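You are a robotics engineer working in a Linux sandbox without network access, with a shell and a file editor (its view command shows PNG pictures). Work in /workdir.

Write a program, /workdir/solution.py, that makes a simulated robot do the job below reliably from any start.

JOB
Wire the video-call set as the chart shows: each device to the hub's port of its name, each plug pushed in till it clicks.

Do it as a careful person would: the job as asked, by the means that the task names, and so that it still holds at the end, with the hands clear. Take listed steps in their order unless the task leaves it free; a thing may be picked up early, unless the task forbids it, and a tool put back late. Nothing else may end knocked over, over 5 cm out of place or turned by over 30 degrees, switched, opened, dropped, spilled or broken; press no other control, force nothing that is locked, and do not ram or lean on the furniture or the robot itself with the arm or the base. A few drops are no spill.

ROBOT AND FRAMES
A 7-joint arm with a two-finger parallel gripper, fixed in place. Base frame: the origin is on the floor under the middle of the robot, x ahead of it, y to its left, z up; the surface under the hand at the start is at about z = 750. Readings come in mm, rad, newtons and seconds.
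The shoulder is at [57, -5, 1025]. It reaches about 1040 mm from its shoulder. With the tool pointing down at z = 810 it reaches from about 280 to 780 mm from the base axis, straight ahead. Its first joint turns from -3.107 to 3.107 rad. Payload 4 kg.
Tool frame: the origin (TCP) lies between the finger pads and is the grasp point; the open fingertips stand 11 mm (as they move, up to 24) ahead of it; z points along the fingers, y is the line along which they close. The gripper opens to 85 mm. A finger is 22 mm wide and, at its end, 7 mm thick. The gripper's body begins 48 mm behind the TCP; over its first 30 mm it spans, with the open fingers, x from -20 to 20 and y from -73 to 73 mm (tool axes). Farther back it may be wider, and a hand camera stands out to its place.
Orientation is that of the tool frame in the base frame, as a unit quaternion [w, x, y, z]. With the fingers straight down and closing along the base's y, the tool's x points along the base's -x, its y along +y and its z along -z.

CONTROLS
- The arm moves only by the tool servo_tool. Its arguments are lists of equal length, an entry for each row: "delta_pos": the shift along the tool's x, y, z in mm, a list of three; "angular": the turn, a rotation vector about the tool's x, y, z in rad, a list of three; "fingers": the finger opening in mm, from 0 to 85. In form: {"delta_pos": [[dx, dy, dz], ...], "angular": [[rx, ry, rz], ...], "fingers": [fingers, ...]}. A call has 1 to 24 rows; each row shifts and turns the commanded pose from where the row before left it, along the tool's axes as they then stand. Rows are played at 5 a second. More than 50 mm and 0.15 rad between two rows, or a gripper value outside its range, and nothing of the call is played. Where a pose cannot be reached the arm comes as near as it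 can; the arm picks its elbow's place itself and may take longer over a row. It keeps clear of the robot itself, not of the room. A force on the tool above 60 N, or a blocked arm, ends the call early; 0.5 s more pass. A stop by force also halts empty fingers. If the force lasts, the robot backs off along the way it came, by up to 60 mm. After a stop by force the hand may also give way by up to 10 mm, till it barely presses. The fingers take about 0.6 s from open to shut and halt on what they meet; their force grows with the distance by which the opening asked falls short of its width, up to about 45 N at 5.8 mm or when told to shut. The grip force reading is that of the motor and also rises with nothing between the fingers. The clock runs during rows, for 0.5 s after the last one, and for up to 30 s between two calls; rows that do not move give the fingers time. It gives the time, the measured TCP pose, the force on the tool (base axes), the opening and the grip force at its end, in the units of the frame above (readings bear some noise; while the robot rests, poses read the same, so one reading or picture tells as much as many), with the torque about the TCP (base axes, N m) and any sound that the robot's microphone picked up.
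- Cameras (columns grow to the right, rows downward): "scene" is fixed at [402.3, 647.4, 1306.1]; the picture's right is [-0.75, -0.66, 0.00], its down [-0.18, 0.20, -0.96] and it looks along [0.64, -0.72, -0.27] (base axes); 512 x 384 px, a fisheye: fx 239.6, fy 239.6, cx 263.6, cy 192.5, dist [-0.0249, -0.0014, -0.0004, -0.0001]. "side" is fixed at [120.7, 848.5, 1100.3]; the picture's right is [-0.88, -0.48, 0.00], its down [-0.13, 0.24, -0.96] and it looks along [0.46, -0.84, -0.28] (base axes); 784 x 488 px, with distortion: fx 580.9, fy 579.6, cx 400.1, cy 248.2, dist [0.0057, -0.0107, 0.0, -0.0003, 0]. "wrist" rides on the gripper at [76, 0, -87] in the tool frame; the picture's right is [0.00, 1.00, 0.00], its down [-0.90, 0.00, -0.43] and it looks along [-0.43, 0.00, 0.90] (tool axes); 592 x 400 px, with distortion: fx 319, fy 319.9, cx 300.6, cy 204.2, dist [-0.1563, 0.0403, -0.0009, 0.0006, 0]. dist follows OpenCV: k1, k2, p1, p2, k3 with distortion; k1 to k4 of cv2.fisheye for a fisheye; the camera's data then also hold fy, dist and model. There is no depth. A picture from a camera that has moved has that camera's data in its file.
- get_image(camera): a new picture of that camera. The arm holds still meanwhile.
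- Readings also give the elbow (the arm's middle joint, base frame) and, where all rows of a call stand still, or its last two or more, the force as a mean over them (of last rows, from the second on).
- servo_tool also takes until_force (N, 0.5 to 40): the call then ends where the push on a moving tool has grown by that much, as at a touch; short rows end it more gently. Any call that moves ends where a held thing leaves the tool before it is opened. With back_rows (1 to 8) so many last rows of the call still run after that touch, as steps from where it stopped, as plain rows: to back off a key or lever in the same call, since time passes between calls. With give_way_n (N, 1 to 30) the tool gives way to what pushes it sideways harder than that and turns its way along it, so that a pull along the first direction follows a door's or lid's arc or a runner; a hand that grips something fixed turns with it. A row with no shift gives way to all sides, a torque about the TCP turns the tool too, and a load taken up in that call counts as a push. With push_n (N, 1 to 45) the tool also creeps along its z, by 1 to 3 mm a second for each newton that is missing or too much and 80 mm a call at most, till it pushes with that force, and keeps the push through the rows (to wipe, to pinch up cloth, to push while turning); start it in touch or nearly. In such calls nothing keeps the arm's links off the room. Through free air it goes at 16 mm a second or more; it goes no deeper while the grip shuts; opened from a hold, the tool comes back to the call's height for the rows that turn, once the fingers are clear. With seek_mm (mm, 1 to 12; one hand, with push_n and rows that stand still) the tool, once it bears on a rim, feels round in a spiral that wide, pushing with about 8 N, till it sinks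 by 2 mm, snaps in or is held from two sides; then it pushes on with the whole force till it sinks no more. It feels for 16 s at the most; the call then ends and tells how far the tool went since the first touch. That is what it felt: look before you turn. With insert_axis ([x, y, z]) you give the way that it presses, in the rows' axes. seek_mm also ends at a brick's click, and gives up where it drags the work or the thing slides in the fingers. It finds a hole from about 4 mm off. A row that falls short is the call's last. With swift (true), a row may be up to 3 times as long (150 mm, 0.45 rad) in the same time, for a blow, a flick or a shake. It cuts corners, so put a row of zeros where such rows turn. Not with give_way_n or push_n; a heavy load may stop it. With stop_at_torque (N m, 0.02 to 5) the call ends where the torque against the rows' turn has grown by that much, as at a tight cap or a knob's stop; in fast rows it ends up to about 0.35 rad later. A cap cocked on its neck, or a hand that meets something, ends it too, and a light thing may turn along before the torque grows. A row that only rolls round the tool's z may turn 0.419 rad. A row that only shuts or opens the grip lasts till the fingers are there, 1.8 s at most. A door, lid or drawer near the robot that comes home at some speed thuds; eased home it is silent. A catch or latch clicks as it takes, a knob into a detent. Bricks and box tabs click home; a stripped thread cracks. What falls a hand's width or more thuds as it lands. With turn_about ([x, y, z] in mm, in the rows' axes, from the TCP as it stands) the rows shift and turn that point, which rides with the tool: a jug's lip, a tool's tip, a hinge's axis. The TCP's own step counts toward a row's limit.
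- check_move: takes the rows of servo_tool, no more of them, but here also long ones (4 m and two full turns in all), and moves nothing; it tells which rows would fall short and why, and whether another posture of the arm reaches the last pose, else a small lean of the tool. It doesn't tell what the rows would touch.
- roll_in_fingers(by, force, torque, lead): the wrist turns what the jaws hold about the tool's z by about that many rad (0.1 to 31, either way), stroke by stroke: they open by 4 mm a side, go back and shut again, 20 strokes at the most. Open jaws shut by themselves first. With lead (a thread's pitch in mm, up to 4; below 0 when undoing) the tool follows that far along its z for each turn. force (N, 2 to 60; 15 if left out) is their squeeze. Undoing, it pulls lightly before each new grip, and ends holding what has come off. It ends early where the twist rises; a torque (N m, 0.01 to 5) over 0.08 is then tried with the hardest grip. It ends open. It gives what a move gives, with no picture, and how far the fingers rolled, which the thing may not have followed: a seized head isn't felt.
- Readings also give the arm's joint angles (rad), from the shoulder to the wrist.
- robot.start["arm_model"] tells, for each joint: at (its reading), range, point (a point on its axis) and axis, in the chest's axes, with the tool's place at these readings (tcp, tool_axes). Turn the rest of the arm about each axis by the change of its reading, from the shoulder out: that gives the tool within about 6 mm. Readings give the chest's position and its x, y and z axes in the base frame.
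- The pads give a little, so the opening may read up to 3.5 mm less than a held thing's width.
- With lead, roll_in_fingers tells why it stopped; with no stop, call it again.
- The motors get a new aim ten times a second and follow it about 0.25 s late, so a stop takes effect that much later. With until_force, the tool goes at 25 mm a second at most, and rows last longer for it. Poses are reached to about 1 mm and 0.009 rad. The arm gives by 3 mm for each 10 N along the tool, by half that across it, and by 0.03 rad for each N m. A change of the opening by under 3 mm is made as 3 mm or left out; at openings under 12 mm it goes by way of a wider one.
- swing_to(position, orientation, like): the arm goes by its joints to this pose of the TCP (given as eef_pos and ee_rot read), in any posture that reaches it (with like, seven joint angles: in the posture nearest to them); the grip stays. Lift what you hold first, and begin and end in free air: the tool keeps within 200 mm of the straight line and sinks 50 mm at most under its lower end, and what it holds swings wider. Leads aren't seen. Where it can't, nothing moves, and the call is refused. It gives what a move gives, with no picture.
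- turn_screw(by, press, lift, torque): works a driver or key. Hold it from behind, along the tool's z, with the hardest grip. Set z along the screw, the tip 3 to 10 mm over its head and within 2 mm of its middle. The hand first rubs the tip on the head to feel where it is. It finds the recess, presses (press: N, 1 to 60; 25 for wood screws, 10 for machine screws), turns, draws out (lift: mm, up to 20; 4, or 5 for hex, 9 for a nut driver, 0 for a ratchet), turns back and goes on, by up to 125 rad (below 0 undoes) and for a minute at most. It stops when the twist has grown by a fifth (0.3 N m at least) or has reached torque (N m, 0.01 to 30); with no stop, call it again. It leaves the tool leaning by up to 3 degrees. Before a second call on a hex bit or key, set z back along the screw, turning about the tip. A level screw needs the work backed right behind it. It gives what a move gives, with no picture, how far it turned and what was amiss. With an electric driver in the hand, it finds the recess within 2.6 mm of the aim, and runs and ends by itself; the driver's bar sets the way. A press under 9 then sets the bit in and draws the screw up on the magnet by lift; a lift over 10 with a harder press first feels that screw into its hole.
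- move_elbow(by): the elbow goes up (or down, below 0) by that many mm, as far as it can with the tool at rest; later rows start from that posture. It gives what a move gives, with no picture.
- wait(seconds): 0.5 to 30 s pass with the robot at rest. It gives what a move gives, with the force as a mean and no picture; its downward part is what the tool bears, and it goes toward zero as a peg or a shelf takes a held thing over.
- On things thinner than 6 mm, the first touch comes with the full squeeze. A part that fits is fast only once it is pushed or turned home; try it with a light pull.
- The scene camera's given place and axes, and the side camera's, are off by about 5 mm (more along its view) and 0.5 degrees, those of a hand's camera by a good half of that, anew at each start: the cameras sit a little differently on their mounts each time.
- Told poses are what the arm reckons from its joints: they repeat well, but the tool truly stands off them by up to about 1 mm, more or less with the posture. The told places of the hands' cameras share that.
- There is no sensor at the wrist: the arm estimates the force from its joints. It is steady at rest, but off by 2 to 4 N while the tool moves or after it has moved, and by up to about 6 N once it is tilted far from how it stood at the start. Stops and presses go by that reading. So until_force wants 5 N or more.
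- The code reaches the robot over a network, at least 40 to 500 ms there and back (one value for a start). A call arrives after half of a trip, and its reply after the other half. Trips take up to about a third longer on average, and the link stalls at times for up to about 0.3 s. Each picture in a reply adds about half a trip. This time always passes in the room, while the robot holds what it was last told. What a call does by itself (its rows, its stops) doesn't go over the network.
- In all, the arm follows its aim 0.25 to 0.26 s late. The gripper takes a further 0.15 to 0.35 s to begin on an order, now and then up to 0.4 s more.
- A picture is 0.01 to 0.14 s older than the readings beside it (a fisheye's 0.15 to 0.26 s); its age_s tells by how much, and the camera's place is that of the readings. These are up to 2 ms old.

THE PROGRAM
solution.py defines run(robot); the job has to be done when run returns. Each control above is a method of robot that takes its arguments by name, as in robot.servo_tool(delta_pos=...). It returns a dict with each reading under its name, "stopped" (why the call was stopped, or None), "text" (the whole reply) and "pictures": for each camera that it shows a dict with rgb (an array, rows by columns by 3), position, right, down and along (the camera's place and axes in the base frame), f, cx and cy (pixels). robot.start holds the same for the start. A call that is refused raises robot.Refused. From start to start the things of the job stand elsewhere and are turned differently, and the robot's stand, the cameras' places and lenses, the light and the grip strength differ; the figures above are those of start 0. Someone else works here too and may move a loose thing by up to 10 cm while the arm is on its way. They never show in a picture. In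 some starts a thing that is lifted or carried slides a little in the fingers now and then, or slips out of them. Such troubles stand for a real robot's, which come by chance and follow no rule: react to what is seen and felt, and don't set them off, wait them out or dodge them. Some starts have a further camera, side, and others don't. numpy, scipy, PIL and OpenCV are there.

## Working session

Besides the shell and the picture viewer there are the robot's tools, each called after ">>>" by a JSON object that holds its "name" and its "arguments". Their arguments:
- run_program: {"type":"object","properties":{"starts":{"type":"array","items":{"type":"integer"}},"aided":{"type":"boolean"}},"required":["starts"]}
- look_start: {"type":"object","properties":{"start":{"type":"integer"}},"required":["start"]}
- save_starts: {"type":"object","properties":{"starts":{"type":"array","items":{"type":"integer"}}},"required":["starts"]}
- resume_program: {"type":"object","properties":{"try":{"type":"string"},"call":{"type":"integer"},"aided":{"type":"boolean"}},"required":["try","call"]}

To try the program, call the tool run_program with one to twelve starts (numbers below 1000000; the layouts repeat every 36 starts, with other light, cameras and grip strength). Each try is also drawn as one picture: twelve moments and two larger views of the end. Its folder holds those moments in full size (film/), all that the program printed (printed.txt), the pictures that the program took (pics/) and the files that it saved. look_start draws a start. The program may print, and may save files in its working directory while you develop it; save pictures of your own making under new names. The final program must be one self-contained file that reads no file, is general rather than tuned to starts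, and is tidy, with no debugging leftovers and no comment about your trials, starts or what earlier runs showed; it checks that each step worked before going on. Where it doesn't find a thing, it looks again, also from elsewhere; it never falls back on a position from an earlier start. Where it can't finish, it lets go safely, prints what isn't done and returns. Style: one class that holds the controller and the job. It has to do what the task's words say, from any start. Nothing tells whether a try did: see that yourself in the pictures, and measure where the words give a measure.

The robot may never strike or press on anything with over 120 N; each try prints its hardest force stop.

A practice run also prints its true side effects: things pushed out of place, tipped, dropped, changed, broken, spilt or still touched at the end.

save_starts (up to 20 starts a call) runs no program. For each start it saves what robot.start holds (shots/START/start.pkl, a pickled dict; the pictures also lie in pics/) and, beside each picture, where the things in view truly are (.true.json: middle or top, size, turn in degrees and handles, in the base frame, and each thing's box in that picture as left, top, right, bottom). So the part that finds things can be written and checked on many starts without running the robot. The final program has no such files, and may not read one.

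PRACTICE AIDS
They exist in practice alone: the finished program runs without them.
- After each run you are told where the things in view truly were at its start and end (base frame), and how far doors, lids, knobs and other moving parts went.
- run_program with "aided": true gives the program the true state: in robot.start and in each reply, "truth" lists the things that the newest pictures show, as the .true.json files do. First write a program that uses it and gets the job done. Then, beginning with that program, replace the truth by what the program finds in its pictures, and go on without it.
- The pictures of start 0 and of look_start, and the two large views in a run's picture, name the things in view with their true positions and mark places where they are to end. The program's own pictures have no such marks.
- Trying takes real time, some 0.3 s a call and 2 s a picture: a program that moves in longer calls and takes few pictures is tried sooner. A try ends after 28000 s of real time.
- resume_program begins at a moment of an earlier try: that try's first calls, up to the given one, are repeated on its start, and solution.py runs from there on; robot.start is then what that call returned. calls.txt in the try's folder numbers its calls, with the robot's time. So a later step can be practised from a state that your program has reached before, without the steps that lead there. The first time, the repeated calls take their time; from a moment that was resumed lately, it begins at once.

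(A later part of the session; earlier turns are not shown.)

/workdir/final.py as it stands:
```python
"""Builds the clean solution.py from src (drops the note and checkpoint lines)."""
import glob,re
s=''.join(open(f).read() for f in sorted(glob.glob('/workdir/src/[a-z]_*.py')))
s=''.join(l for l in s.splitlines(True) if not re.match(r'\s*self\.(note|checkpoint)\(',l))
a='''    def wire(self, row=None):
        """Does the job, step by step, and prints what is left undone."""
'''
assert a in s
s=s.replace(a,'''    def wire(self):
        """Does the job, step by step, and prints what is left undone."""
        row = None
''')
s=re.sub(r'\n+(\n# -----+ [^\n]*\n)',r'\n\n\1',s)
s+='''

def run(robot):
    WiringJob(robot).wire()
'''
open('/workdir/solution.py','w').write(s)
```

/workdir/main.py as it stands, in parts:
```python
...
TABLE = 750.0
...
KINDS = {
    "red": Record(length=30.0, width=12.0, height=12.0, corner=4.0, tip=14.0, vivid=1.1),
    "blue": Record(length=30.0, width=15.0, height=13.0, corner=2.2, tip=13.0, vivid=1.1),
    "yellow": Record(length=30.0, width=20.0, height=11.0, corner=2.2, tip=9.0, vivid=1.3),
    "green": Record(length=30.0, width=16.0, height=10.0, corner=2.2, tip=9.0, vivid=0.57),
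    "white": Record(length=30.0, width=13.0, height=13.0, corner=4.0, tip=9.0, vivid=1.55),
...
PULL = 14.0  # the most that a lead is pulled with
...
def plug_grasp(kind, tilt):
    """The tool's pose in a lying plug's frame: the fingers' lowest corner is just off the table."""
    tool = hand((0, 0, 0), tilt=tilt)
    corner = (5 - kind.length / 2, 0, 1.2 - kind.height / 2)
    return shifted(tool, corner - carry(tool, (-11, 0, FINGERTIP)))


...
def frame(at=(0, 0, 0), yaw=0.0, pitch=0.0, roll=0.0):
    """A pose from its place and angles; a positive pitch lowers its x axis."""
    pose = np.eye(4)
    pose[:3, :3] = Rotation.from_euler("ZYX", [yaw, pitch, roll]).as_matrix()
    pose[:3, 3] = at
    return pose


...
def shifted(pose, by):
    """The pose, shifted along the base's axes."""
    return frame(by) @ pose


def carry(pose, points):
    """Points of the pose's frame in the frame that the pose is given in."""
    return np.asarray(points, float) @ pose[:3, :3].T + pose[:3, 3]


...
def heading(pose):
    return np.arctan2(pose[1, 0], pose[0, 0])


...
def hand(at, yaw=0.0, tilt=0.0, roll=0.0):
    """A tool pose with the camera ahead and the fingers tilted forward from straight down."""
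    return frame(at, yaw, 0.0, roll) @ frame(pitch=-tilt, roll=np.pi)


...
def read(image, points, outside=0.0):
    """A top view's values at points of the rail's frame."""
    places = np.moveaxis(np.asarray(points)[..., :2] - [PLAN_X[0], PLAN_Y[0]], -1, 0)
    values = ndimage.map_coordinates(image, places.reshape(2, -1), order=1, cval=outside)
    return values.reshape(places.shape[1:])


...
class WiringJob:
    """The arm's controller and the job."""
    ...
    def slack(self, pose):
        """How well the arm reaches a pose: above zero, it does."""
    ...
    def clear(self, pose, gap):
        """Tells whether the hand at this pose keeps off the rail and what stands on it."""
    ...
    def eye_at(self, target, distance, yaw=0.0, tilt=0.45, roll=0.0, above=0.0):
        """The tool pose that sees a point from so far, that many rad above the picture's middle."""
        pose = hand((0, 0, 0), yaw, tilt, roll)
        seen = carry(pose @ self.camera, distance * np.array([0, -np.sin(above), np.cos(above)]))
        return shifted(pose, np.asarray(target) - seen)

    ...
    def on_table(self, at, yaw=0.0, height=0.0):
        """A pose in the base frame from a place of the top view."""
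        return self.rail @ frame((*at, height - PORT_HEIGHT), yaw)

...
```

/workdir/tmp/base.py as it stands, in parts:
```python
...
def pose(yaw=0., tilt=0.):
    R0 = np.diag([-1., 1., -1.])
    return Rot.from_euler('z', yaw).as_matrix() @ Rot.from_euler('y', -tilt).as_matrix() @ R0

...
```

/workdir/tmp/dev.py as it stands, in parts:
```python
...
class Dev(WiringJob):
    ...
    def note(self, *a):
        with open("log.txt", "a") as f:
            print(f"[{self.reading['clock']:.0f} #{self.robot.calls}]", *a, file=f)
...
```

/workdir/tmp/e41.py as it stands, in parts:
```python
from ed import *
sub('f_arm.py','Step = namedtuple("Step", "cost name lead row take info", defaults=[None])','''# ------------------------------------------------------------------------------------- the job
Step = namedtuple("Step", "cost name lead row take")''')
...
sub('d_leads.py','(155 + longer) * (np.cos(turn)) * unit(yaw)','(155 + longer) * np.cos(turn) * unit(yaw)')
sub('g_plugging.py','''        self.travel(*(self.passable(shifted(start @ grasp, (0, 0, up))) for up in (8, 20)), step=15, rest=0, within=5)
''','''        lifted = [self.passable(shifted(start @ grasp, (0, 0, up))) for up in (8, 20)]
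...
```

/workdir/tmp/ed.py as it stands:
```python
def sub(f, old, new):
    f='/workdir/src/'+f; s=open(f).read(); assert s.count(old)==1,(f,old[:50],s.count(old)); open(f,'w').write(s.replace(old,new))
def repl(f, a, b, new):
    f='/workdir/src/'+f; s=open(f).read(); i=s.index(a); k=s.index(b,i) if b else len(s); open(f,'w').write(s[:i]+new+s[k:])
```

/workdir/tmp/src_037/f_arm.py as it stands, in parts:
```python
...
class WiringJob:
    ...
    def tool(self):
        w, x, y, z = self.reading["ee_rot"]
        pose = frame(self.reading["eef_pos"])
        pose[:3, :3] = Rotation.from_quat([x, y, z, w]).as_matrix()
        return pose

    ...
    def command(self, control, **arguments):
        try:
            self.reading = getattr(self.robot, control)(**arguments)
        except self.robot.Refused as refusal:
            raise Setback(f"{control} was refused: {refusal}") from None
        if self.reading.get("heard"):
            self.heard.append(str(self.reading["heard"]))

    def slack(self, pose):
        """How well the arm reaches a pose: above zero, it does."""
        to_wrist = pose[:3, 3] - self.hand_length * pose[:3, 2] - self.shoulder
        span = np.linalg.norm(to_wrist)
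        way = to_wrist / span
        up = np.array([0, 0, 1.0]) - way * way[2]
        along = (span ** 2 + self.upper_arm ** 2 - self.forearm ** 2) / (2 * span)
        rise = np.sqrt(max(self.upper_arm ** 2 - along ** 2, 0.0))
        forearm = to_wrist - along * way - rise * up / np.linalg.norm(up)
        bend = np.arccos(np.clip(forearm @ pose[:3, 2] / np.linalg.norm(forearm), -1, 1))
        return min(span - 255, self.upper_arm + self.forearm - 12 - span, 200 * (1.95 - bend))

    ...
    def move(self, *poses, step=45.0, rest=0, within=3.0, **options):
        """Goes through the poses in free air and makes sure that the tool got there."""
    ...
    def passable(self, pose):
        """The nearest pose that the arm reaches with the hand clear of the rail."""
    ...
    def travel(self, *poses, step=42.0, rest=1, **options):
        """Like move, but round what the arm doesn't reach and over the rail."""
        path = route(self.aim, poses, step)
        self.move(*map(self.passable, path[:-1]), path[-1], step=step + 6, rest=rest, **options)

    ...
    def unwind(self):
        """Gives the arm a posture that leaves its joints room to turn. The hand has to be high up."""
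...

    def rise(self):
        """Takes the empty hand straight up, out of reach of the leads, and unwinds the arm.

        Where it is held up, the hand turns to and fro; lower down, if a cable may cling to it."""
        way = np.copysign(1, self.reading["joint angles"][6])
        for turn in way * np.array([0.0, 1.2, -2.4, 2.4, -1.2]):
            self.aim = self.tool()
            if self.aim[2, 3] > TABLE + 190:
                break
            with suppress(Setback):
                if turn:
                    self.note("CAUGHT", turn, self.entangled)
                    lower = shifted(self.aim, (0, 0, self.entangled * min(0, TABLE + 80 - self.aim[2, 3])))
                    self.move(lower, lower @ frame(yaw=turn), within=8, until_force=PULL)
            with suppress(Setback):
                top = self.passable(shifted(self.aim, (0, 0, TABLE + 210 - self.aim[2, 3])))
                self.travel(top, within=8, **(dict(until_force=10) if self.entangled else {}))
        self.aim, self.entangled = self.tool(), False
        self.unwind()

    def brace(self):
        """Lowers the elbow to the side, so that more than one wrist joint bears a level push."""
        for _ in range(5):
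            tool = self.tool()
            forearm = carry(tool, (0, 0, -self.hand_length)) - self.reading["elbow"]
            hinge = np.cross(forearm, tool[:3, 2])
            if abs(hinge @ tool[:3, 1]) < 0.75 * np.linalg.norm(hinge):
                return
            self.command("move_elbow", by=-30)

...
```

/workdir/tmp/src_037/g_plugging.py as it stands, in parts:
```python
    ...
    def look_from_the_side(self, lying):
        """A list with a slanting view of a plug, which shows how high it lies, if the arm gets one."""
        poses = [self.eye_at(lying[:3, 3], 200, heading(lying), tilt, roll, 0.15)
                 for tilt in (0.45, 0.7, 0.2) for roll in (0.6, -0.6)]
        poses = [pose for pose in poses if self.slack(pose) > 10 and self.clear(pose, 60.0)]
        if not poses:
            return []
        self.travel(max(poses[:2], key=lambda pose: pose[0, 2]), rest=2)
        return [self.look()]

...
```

```bash
cd /workdir && cat > tmp/bend.py <<'EOF'
import re,glob,pickle,sys
exec(open('/workdir/main.py').read())
rows=[]
def bend(j,pose):
    to_wrist = pose[:3, 3] - j.hand_length * pose[:3, 2] - j.shoulder
    span = np.linalg.norm(to_wrist); way = to_wrist / span
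    up = np.array([0, 0, 1.0]) - way * way[2]
    along = (span ** 2 + j.upper_arm ** 2 - j.forearm ** 2) / (2 * span)
    rise = np.sqrt(max(j.upper_arm ** 2 - along ** 2, 0.0))
    forearm = to_wrist - along * way - rise * up / np.linalg.norm(up)
    return np.arccos(np.clip(forearm @ pose[:3, 2] / np.linalg.norm(forearm), -1, 1)), span, (to_wrist+j.shoulder)
for d in sorted(glob.glob('/workdir/runs/03[678]_*')):
    ck=sorted(glob.glob(d+'/ck_*.pkl'),key=lambda f:int(re.findall(r'\d+',f)[-1]))[-1]
    j=WiringJob.__new__(WiringJob); j.__dict__.update(pickle.load(open(ck,'rb'))); j.home=set()
    L=open(d+'/log.txt').read().split('\n')
    items=[]
    for l in L:
        m=re.search(r'#(\d+)\] take (\w+) \[(.*?)\] (\S+)',l)
        if m: items.append((int(m.group(1)),np.array(m.group(3).split(),float),float(m.group(4)),''))
    if d.endswith('036_start27'): items.append((396,np.array([-83,279.]),-0.4,'BAD'))
    if d.endswith('2035'): items+=[(224,np.array([-102,170.]),-0.7,'BAD'),(258,np.array([-128,182.]),-0.9,'BAD')]
    for call,at,yaw,tag in items:
        lying=j.on_table(at,yaw,6)
        poses = [j.eye_at(lying[:3, 3], 200, heading(lying), tilt, roll, 0.15) for tilt in (0.45, 0.7, 0.2) for roll in (0.6, -0.6)]
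        poses = [pose for pose in poses if j.slack(pose) > 10 and j.clear(pose, 60.0)]
        if not poses: continue
        p=max(poses[:2], key=lambda pose: pose[0, 2])
        b,s,w=bend(j,p)
        rows.append((round(b,2),round(s),w.round().tolist(),[round(bend(j,q)[0],2) for q in poses[:2]],round(bend(j,lying@plug_grasp(KINDS['blue'],0.6))[0],2),yaw,d[14:],call,tag))
rows.sort()
print(len(rows), np.percentile([r[0] for r in rows],[5,25,50,75,95]))
for i,r in enumerate(rows):
    if i<12 or r[-1]: print(i,*r)
EOF
python3 tmp/bend.py | sed 's/np.float64//g'
```

```text
440 [0.54   0.69   0.88   1.07   1.3705]
0 0.38 389 [400.0, 186.0, 1057.0] [(0.38), (1.59)] 0.53 -0.06 036_start28 222 
1 0.41 369 [369.0, 192.0, 1058.0] [(0.41), (1.53)] 0.51 0.0 037_start42 348 
2 0.42 364 [391.0, 136.0, 1057.0] [(0.42), (1.6)] 0.55 -0.26 038_start8089 267 
3 0.44 354 [350.0, 194.0, 1058.0] [(0.44), (1.57)] 0.54 -0.06 036_start2 293 
4 0.45 377 [414.0, 120.0, 1057.0] [(0.45), (1.35)] 0.41 0.0 037_start44 112 
5 0.46 350 [379.0, 129.0, 1058.0] [(0.46), (1.49)] 0.5 -0.17 036_start5 184 
6 0.46 369 [411.0, 122.0, 1057.0] [(0.46), (1.36)] 0.42 -0.03 038_start6071 263 
7 0.47 344 [357.0, 177.0, 1057.0] [(0.47), (1.46)] 0.49 0.0 037_start47 301 
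8 0.49 333 [374.0, -104.0, 1058.0] [(1.43), (0.49)] 0.48 0.23 038_start8089 33 
9 0.5 353 [404.0, 69.0, 1057.0] [(0.5), (1.27)] 0.38 -0.06 037_start44 134 
10 0.5 360 [409.0, 75.0, 1057.0] [(0.5), (1.26)] 0.37 -0.03 038_start12125 216 
11 0.5 361 [406.0, 81.0, 1058.0] [(0.5), (1.25)] 0.37 0.0 036_start0 212 
109 0.69 269 [176.0, 238.0, 1057.0] [(0.69), (1.77)] 0.82 -0.7 038_start2035 224 BAD
194 0.83 347 [152.0, 329.0, 1008.0] [(0.57), (0.83)] 0.81 -0.4 036_start27 396 BAD
280 0.97 403 [124.0, 394.0, 1008.0] [(0.71), (0.97)] 0.97 -0.9 038_start2035 258 BAD
```

```bash
cd /workdir && cat >> tmp/bend.py <<'EOF'
print()
rows.sort(key=lambda r:r[2][0])
for i,r in enumerate(rows[:26]): print(i,r[0],r[1],r[2],r[3],*r[5:])
EOF
python3 tmp/bend.py | sed 's/np.float64//g' | tail -26; python3 - <<'EOF'
import pickle
s=pickle.load(open('/workdir/shots/0/start.pkl','rb'))
print(s['arm_model']['range'])
EOF
```

```text
0 1.04 432 [113.0, 423.0, 1009.0] [(1.12), (1.04)] 0.17 037_start48 377 
1 0.97 403 [124.0, 394.0, 1008.0] [(0.71), (0.97)] -0.9 038_start2035 258 BAD
2 0.93 333 [140.0, -328.0, 1008.0] [(0.97), (0.93)] 0.08 036_start3 115 
3 1.1 491 [143.0, -489.0, 1008.0] [(1.22), (1.1)] -0.17 037_start48 262 
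4 1.01 423 [144.0, -419.0, 1058.0] [(1.83), (1.01)] 1.51 036_start3 356 
5 1.06 455 [144.0, 443.0, 1057.0] [(1.06), (1.38)] -1.49 038_start2035 298 
6 0.95 342 [147.0, -336.0, 1008.0] [(0.98), (0.95)] 0.11 036_start3 164 
7 0.92 358 [151.0, -351.0, 1008.0] [(0.96), (0.92)] -0.2 038_start1026 32 
8 1.12 497 [151.0, 485.0, 1008.0] [(1.24), (1.12)] 0.14 038_start2035 202 
9 1.17 509 [151.0, 504.0, 1007.0] [(1.28), (1.17)] 0.08 037_start49 275 
10 0.83 347 [152.0, 329.0, 1008.0] [(0.57), (0.83)] -0.4 036_start27 396 BAD
11 0.83 340 [154.0, 321.0, 1008.0] [(0.57), (0.83)] -0.38 036_start27 413 
12 1.04 438 [156.0, 430.0, 1057.0] [(1.04), (1.86)] -1.54 037_start49 310 
13 0.79 384 [158.0, 365.0, 1008.0] [(0.5), (0.79)] -0.35 036_start4 389 
14 0.99 404 [162.0, -395.0, 1008.0] [(1.06), (0.99)] -0.11 038_start10107 298 
15 1.18 521 [162.0, 506.0, 1057.0] [(1.18), (1.53)] -1.51 038_start2035 503 
16 0.91 424 [163.0, 409.0, 1007.0] [(0.63), (0.91)] -0.76 037_start46 82 
17 0.98 401 [163.0, -393.0, 1008.0] [(1.05), (0.98)] -0.11 037_start48 133 
18 0.97 401 [165.0, -391.0, 1008.0] [(1.03), (0.97)] -0.17 038_start2035 342 
19 1.09 553 [167.0, 535.0, 1088.0] [(1.5), (1.09)] -1.63 036_start34 274 
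20 0.92 342 [170.0, 318.0, 1009.0] [(0.95), (0.92)] 0.06 037_start48 47 
21 0.92 351 [171.0, -337.0, 1008.0] [(0.94), (0.92)] -0.14 036_start4 302 
22 1.02 408 [173.0, 387.0, 1008.0] [(1.08), (1.02)] -0.03 036_start34 174 
23 0.89 292 [175.0, 262.0, 1008.0] [(0.86), (0.89)] 0.06 038_start1026 171 
24 1.21 533 [175.0, 515.0, 1009.0] [(1.34), (1.21)] 0.03 036_start3 475 
25 0.69 269 [176.0, 238.0, 1057.0] [(0.69), (1.77)] -0.7 038_start2035 224 BAD
[[-3.05433, 3.05433], [-2.19911, 2.19911], [-3.05433, 3.05433], [0.03491, 2.53073], [-3.05433, 3.05433], [-2.04204, 2.04204], [-3.05433, 3.05433]]
```

```bash
cd /workdir/tmp && cat > e42.py <<'EOF'
from ed import *
sub('f_arm.py','''        Where it is held up, the hand turns to and fro; lower down, if a cable may cling to it."""''',
'''        Where it is held up, the elbow goes up and the hand turns; lower down, if a cable may cling."""''')
sub('f_arm.py','''                    lower = shifted(self.aim, (0, 0, self.entangled''','''                    self.command("move_elbow", by=150)
                    self.note("elbow", self.reading["joint angles"], self.reading["text"][-200:])
                    lower = shifted(self.aim, (0, 0, self.entangled''')
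EOF
python3 e42.py; cd ..; tmp/res.sh 038_start2035 220 1
```

```text
(no output)
```

>>> {"name": "resume_program", "arguments": {"try": "038_start2035", "call": 220}}

```text
start 2035: the program ran to its end; ended at 483 s after 19 calls; force stops 0; side effects: none; picture: runs/039_start2035/film.png
truly, at the start (base frame, mm): red lead middle [355.0, 49.0, 752.0]; red plug middle [451.0, 88.0, 756.0], turned -84.0 degrees; red plug middle [457.0, 33.0, 756.0], turned -84.0 degrees; blue lead middle [363.0, 218.0, 753.0]; blue plug middle [466.0, 209.0, 757.0], turned -111.0 degrees; blue plug middle [446.0, 156.0, 756.0], turned -111.0 degrees; yellow lead middle [379.0, 485.0, 752.0]; yellow plug middle [478.0, 505.0, 755.0], turned -95.0 degrees; yellow plug middle [473.0, 449.0, 755.0], turned -95.0 degrees; green lead middle [366.0, -235.0, 754.0]; green plug middle [464.0, -259.0, 755.0], turned -120.0 degrees; green plug middle [436.0, -307.0, 755.0], turned -120.0 degrees; blue lead middle [331.0, -153.0, 752.0]; blue plug middle [412.0, -89.0, 756.0], turned -67.0 degrees; blue plug middle [434.0, -141.0, 756.0], turned -67.0 degrees; white lead middle [401.0, 280.0, 754.0]
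truly, at the end (base frame, mm): red lead middle [355.0, 49.0, 752.0]; red plug middle [451.0, 88.0, 756.0], turned -84.0 degrees; red plug middle [457.0, 33.0, 756.0], turned -84.0 degrees; blue lead middle [418.0, 361.0, 761.0]; blue plug middle [548.0, 365.0, 786.0], turned -92.0 degrees; blue plug middle [461.0, 269.0, 756.0], turned -127.0 degrees; yellow lead middle [379.0, 485.0, 752.0]; yellow plug middle [478.0, 505.0, 755.0], turned -95.0 degrees; yellow plug middle [473.0, 449.0, 755.0], turned -95.0 degrees; green lead middle [454.0, -2.0, 768.0]; green plug middle [546.0, 77.0, 786.0], turned -90.0 degrees; green plug middle [546.0, -85.0, 786.0], turned -91.0 degrees; blue lead middle [457.0, -65.0, 770.0]; blue plug middle [548.0, 34.0, 786.0], turned -91.0 degrees; blue plug middle [548.0, -165.0, 786.0], turned -92.0 degrees; white lead middle [457.0, 213.0, 756.0]
Looking again, since the arm was held up on its way.
RuntimeError('too many rounds')
home 5 rounds 2 setbacks 1
```

```bash
cd /workdir && grep -E "STOP|CAUGHT|unwound|SETBACK|elbow" runs/039_start2035/log.txt | sed -E 's/contact_force: //; s/finger_gap.*joint angles/j/; s/out of reach, approached as far as the arm can//; s/joints allow.*//; s/ \(1 is at the shoulder\)//' | cut -c1-230 | head -24
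```

```text
[463 #224]    STOP None eef_pos: [374.8, 283.2, 860.1] / [-1.4, 0.1, 1.4] / j: [1.974, 0.791, 1.107, 2.354, 1.173, -0.014, -3.005] / : row 7 (row 7: the arm would meet the robot's body; short by 21.0 mm and 0.105 rad) / 
[463 #224] SETBACK the arm was held up on its way 
[464 #225]    STOP None eef_pos: [357.6, 282.7, 878.6] / [-2.4, 0.0, -0.2] / j: [1.962, 0.628, 0.962, 2.356, 1.222, 0.195, -3.049] / : row 2 (row 2: the arm would meet the robot's body; short by 15.0 mm and 0.0 rad) / 
[465 #226]    STOP None eef_pos: [357.8, 282.7, 878.4] / [-2.5, 0.0, -0.1] / j: [1.96, 0.628, 0.962, 2.356, 1.222, 0.195, -3.049] / : row 1 (row 1: the arm would meet the robot's body; short by 41.0 mm and 0.0 rad) / 
[465 #226] CAUGHT -1.2 False
[466 #227]    STOP None eef_pos: [357.8, 282.6, 878.4] / [-2.6, 0.0, -0.2] / j: [1.96, 0.628, 0.962, 2.356, 1.222, 0.195, -3.049] / : row 1
[466 #227] elbow [1.96, 0.628, 0.962, 2.356, 1.222, 0.195, -3.049] 2, 0.195, -3.049]
elbow: [-28.0, 236.0, 1362.1]
[468 #228]    STOP None eef_pos: [357.9, 283.1, 878.1] / [-1.0, -1.0, -0.7] / j: [1.951, 0.627, 0.948, 2.354, 1.234, 0.204, -2.203] / : row 8 (row 8: the arm would meet the robot's body; short by 0.0 mm and 0.07 rad) / 
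[469 #229]    STOP None eef_pos: [357.8, 282.9, 878.1] / [-1.1, -1.2, -0.8] / j: [1.953, 0.627, 0.948, 2.354, 1.234, 0.206, -2.203] / : row 1 (row 1: the arm would meet the robot's body; short by 41.0 mm and 0.0 rad) / 
[469 #229] CAUGHT 2.4 False
[470 #230]    STOP None eef_pos: [357.8, 282.9, 878.1] / [-1.0, -1.0, -0.8] / j: [1.953, 0.627, 0.948, 2.354, 1.234, 0.206, -2.203] / : row 1
[470 #230] elbow [1.953, 0.627, 0.948, 2.354, 1.234, 0.206, -2.203] 4, 0.206, -2.203]
elbow: [-26.1, 236.0, 1363.0]
[471 #231]    STOP None eef_pos: [357.7, 283.0, 878.1] / [-1.1, -0.8, -0.6] / j: [1.951, 0.625, 0.942, 2.351, 1.211, 0.211, -2.215] / : row 2 (row 2: the arm would meet the robot's body; short by 0.0 mm and 0.105 rad) / 
[472 #232]    STOP None eef_pos: [357.8, 283.0, 878.1] / [-0.9, -0.7, -0.6] / j: [1.951, 0.625, 0.942, 2.351, 1.211, 0.211, -2.215] / : row 1 (row 1: the arm would meet the robot's body; short by 41.0 mm and 0.0 rad) / 
[472 #232] CAUGHT -2.4 False
[472 #233]    STOP None eef_pos: [357.8, 283.0, 878.1] / [-1.0, -0.7, -0.6] / j: [1.951, 0.625, 0.942, 2.351, 1.211, 0.211, -2.215] / : row 1
[472 #233] elbow [1.951, 0.625, 0.942, 2.351, 1.211, 0.211, -2.215] 1, 0.211, -2.215]
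elbow: [-25.1, 235.9, 1363.0]
[474 #234]    STOP None eef_pos: [357.9, 282.9, 878.2] / [-0.9, -0.3, 0.1] / j: [1.944, 0.618, 0.937, 2.353, 1.23, 0.211, -2.185] / : row 2 (row 2: the arm would meet the robot's body; short by 0.0 mm and 0.087 rad) / 
[474 #235]    STOP None eef_pos: [357.8, 283.0, 878.2] / [-0.9, -0.3, 0.0] / j: [1.944, 0.618, 0.937, 2.353, 1.23, 0.211, -2.185] / : row 1 (row 1: the arm would meet the robot's body; short by 41.0 mm and 0.0 rad) / 
[474 #235] CAUGHT 1.2 False
[475 #236]    STOP None eef_pos: [357.8, 282.9, 878.1] / [-0.9, -0.2, 0.0] / j: [1.944, 0.618, 0.937, 2.353, 1.23, 0.211, -2.185] / : row 1
```

```bash
cd /workdir/tmp && cat > e43.py <<'EOF'
from ed import *
repl('f_arm.py','    def rise(self):','    def brace(self):','''    def rise(self):
        """Takes the empty hand up, out of reach of the leads, and unwinds the arm.

        Where a cable holds on to a finger, the hand comes down a little and turns to and fro.
        Where the arm is in its own way, the hand turns and goes on upright, in front of the robot."""
        way = np.copysign(1, self.reading["joint angles"][6])
        for turn in way * np.array([0.0, 1.2, -2.4, 2.4, -1.2]):
            self.aim = self.tool()
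            x, y, z = self.aim[:3, 3]
            if z > TABLE + 190:
                break
            with suppress(Setback):
                if turn:
                    self.note("CAUGHT", turn, self.entangled)
                    lower = shifted(self.aim, (0, 0, min(0, TABLE + 80 - z) if self.entangled else 0))
                    self.move(lower, lower @ frame(yaw=turn), within=8, until_force=PULL)
            top = shifted(self.aim, (0, 0, TABLE + 210 - self.aim[2, 3]))
            if turn and not self.entangled:
                top = hand((max(x, 450), y, TABLE + 210), heading(self.aim))
            with suppress(Setback):
                self.travel(self.passable(top), within=8, **(dict(until_force=10) if self.entangled else {}))
        self.aim, self.entangled = self.tool(), False
        self.unwind()

''')
EOF
python3 e43.py; cd ..; tmp/res.sh 038_start2035 220 1
```

```text
(no output)
```

>>> {"name": "resume_program", "arguments": {"try": "038_start2035", "call": 220}}

```text
start 2035: the program ran to its end; ended at 470 s after 8 calls; force stops 0; side effects: none; picture: runs/040_start2035/film.png
truly, at the start (base frame, mm): red lead middle [355.0, 49.0, 752.0]; red plug middle [451.0, 88.0, 756.0], turned -84.0 degrees; red plug middle [457.0, 33.0, 756.0], turned -84.0 degrees; blue lead middle [363.0, 218.0, 753.0]; blue plug middle [466.0, 209.0, 757.0], turned -111.0 degrees; blue plug middle [446.0, 156.0, 756.0], turned -111.0 degrees; yellow lead middle [379.0, 485.0, 752.0]; yellow plug middle [478.0, 505.0, 755.0], turned -95.0 degrees; yellow plug middle [473.0, 449.0, 755.0], turned -95.0 degrees; green lead middle [366.0, -235.0, 754.0]; green plug middle [464.0, -259.0, 755.0], turned -120.0 degrees; green plug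 middle [436.0, -307.0, 755.0], turned -120.0 degrees; blue lead middle [331.0, -153.0, 752.0]; blue plug middle [412.0, -89.0, 756.0], turned -67.0 degrees; blue plug middle [434.0, -141.0, 756.0], turned -67.0 degrees; white lead middle [401.0, 280.0, 754.0]
truly, at the end (base frame, mm): red lead middle [355.0, 49.0, 752.0]; red plug middle [451.0, 88.0, 756.0], turned -84.0 degrees; red plug middle [457.0, 33.0, 756.0], turned -84.0 degrees; blue lead middle [418.0, 361.0, 761.0]; blue plug middle [548.0, 365.0, 786.0], turned -92.0 degrees; blue plug middle [461.0, 269.0, 756.0], turned -127.0 degrees; yellow lead middle [379.0, 485.0, 752.0]; yellow plug middle [478.0, 505.0, 755.0], turned -95.0 degrees; yellow plug middle [473.0, 449.0, 755.0], turned -95.0 degrees; green lead middle [454.0, -2.0, 768.0]; green plug middle [546.0, 77.0, 786.0], turned -90.0 degrees; green plug middle [546.0, -85.0, 786.0], turned -91.0 degrees; blue lead middle [457.0, -65.0, 770.0]; blue plug middle [548.0, 34.0, 786.0], turned -91.0 degrees; blue plug middle [548.0, -165.0, 786.0], turned -92.0 degrees; white lead middle [457.0, 213.0, 756.0]
Looking again, since the arm was held up on its way.
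RuntimeError('too many rounds')
home 5 rounds 2 setbacks 1
```

```bash
cd /workdir && grep -E "STOP|CAUGHT|unwound|SETBACK|elbow" runs/040_start2035/log.txt | sed -E 's/contact_force: //; s/finger_gap.*joint angles/j/; s/out of reach, approached as far as the arm can//; s/joints allow.*//; s/ \(1 is at the shoulder\)//' | cut -c1-200 | head -12
```

```text
[463 #224]    STOP None eef_pos: [374.0, 283.5, 860.8] / [-1.0, -1.6, 0.3] / j: [1.97, 0.782, 1.1, 2.353, 0.951, -0.007, -2.78] / : row 7 (row 7: the arm would meet the robot's body; short by 21.0 mm 
[463 #224] SETBACK the arm was held up on its way 
[464 #225]    STOP None eef_pos: [366.4, 284.2, 868.4] / [-0.9, 0.5, -1.4] / j: [1.991, 0.735, 1.084, 2.354, 0.948, 0.049, -2.773] / : row 1 (row 1: the arm would meet the robot's body; short by 9.0 m
[464 #226]    STOP None eef_pos: [366.6, 283.8, 870.0] / [-0.4, 0.7, -1.6] / j: [1.99, 0.728, 1.08, 2.354, 0.948, 0.058, -2.77] / : row 1 (row 1: the arm would meet the robot's body; short by 29.0 mm 
[464 #226] CAUGHT -1.2 False
```

```bash
cd /workdir/tmp && cat > e44.py <<'EOF'
from ed import *
sub('f_arm.py','''    def slack(self, pose):
        """How well the arm reaches a pose: above zero, it does."""
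        to_wrist = pose[:3, 3] - self.hand_length * pose[:3, 2] - self.shoulder
''','''    def wrist(self, pose):
        return carry(pose, (0, 0, -self.hand_length))

    def slack(self, pose):
        """How well the arm reaches a pose: above zero, it does."""
        to_wrist = self.wrist(pose) - self.shoulder
''')
sub('f_arm.py','''forearm = carry(tool, (0, 0, -self.hand_length)) - self.reading["elbow"]''','''forearm = self.wrist(tool) - self.reading["elbow"]''')
sub('g_plugging.py','''        poses = [pose for pose in poses if self.slack(pose) > 10 and self.clear(pose, 60.0)]
''','''        poses = [pose for pose in poses if self.slack(pose) > 10 and self.clear(pose, 60.0)
                 and self.wrist(pose)[0] > self.shoulder[0] + 140]
''')
EOF
python3 e44.py; cd ..; sed -i 's/and j.clear(pose, 60.0)\]/and j.clear(pose, 60.0) and j.wrist(pose)[0] > j.shoulder[0] + 140]/; s/if not poses: continue/if not poses: print("none",d[14:],call); continue/' tmp/bend.py; ./mk.sh tmp/dev.py tmp/full.py; python3 tmp/bend.py | sed 's/np.float64//g' | grep -E "none|BAD|^4[0-9][0-9] \[" | head -20
```

```text
none 036_start34 274
none 038_start2035 258
438 [0.5185 0.68   0.89   1.11   1.4515]
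42 0.57 314 [216.0, 264.0, 1058.0] [(0.57), (1.74)] 0.81 -0.4 036_start27 396 BAD
432 1.71 655 [356.0, 582.0, 1008.0] [(1.77), (1.71)] 0.82 -0.7 038_start2035 224 BAD
13 0.57 314 [216.0, 264.0, 1058.0] [(0.57), (1.74)] -0.4 036_start27 396 BAD
```

```bash
cd /workdir/tmp && cat > e45.py <<'EOF'
from ed import *
sub('g_plugging.py','''                 and self.wrist(pose)[0] > self.shoulder[0] + 140]
''','''                 and self.shoulder[0] + 140 < self.wrist(pose)[0] < self.rail[0, 3] - 40]
''')
EOF
python3 e45.py; cd ..; sed -i 's/and j.wrist(pose)\[0\] > j.shoulder\[0\] + 140\]/and j.shoulder[0] + 140 < j.wrist(pose)[0] < j.rail[0,3]-40]/' tmp/bend.py; ./mk.sh tmp/dev.py tmp/full.py; python3 tmp/bend.py | sed 's/np.float64//g' | grep -E "none|^4[0-9][0-9] \[" | head -20; rm -rf tmp/src_041; cp -r src tmp/src_041
```

```text
none 036_start3 356
none 036_start34 274
none 037_start48 414
none 037_start49 310
none 037_start49 461
none 038_start2035 298
none 038_start2035 503
none 038_start2035 258
432 [0.5155 0.67   0.88   1.0825 1.3845]
```

```bash
cd /workdir/tmp && cat > e46.py <<'EOF'
from ed import *
sub('g_plugging.py','''        poses = [pose for pose in poses if self.slack(pose) > 10 and self.clear(pose, 60.0)
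                 and self.shoulder[0] + 140 < self.wrist(pose)[0] < self.rail[0, 3] - 40]
        if not poses:
            return []
        self.travel(max(poses[:2], key=lambda pose: pose[0, 2]), rest=2)
''','''        poses = [pose for pose in poses if self.slack(pose) > 10 and self.clear(pose, 60.0)]
        if not poses:
            return []
        roomy = [pose for pose in poses if self.shoulder[0] + 140 < self.wrist(pose)[0] < self.rail[0, 3] - 40]
        self.travel(max((roomy or poses)[:2], key=lambda pose: pose[0, 2]), rest=2)
''')
sub('g_plugging.py','''        roomy = [pose for pose in poses if self.shoulder[0] + 140 < self.wrist(pose)[0] < self.rail[0, 3] - 40]
''','''        roomy = [pose for pose in poses
                 if self.shoulder[0] + 140 < self.wrist(pose)[0] < self.rail[0, 3] - 40]
''')
EOF
python3 e46.py; cd ..; python3 final.py; cp solution.py tmp/final_041.py; ./mk.sh tmp/dev.py tmp/full.py; rm -rf tmp/src_041; cp -r src tmp/src_041; python3 -c "
for s in [20010,21019,22028,23037,24046,25055,26028,27037,28046,29055,30064,31073]: print(s,s%36,end='; ')"
```

```text
20010 30; 21019 31; 22028 32; 23037 33; 24046 34; 25055 35; 26028 0; 27037 1; 28046 2; 29055 3; 30064 4; 31073 5; 
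```

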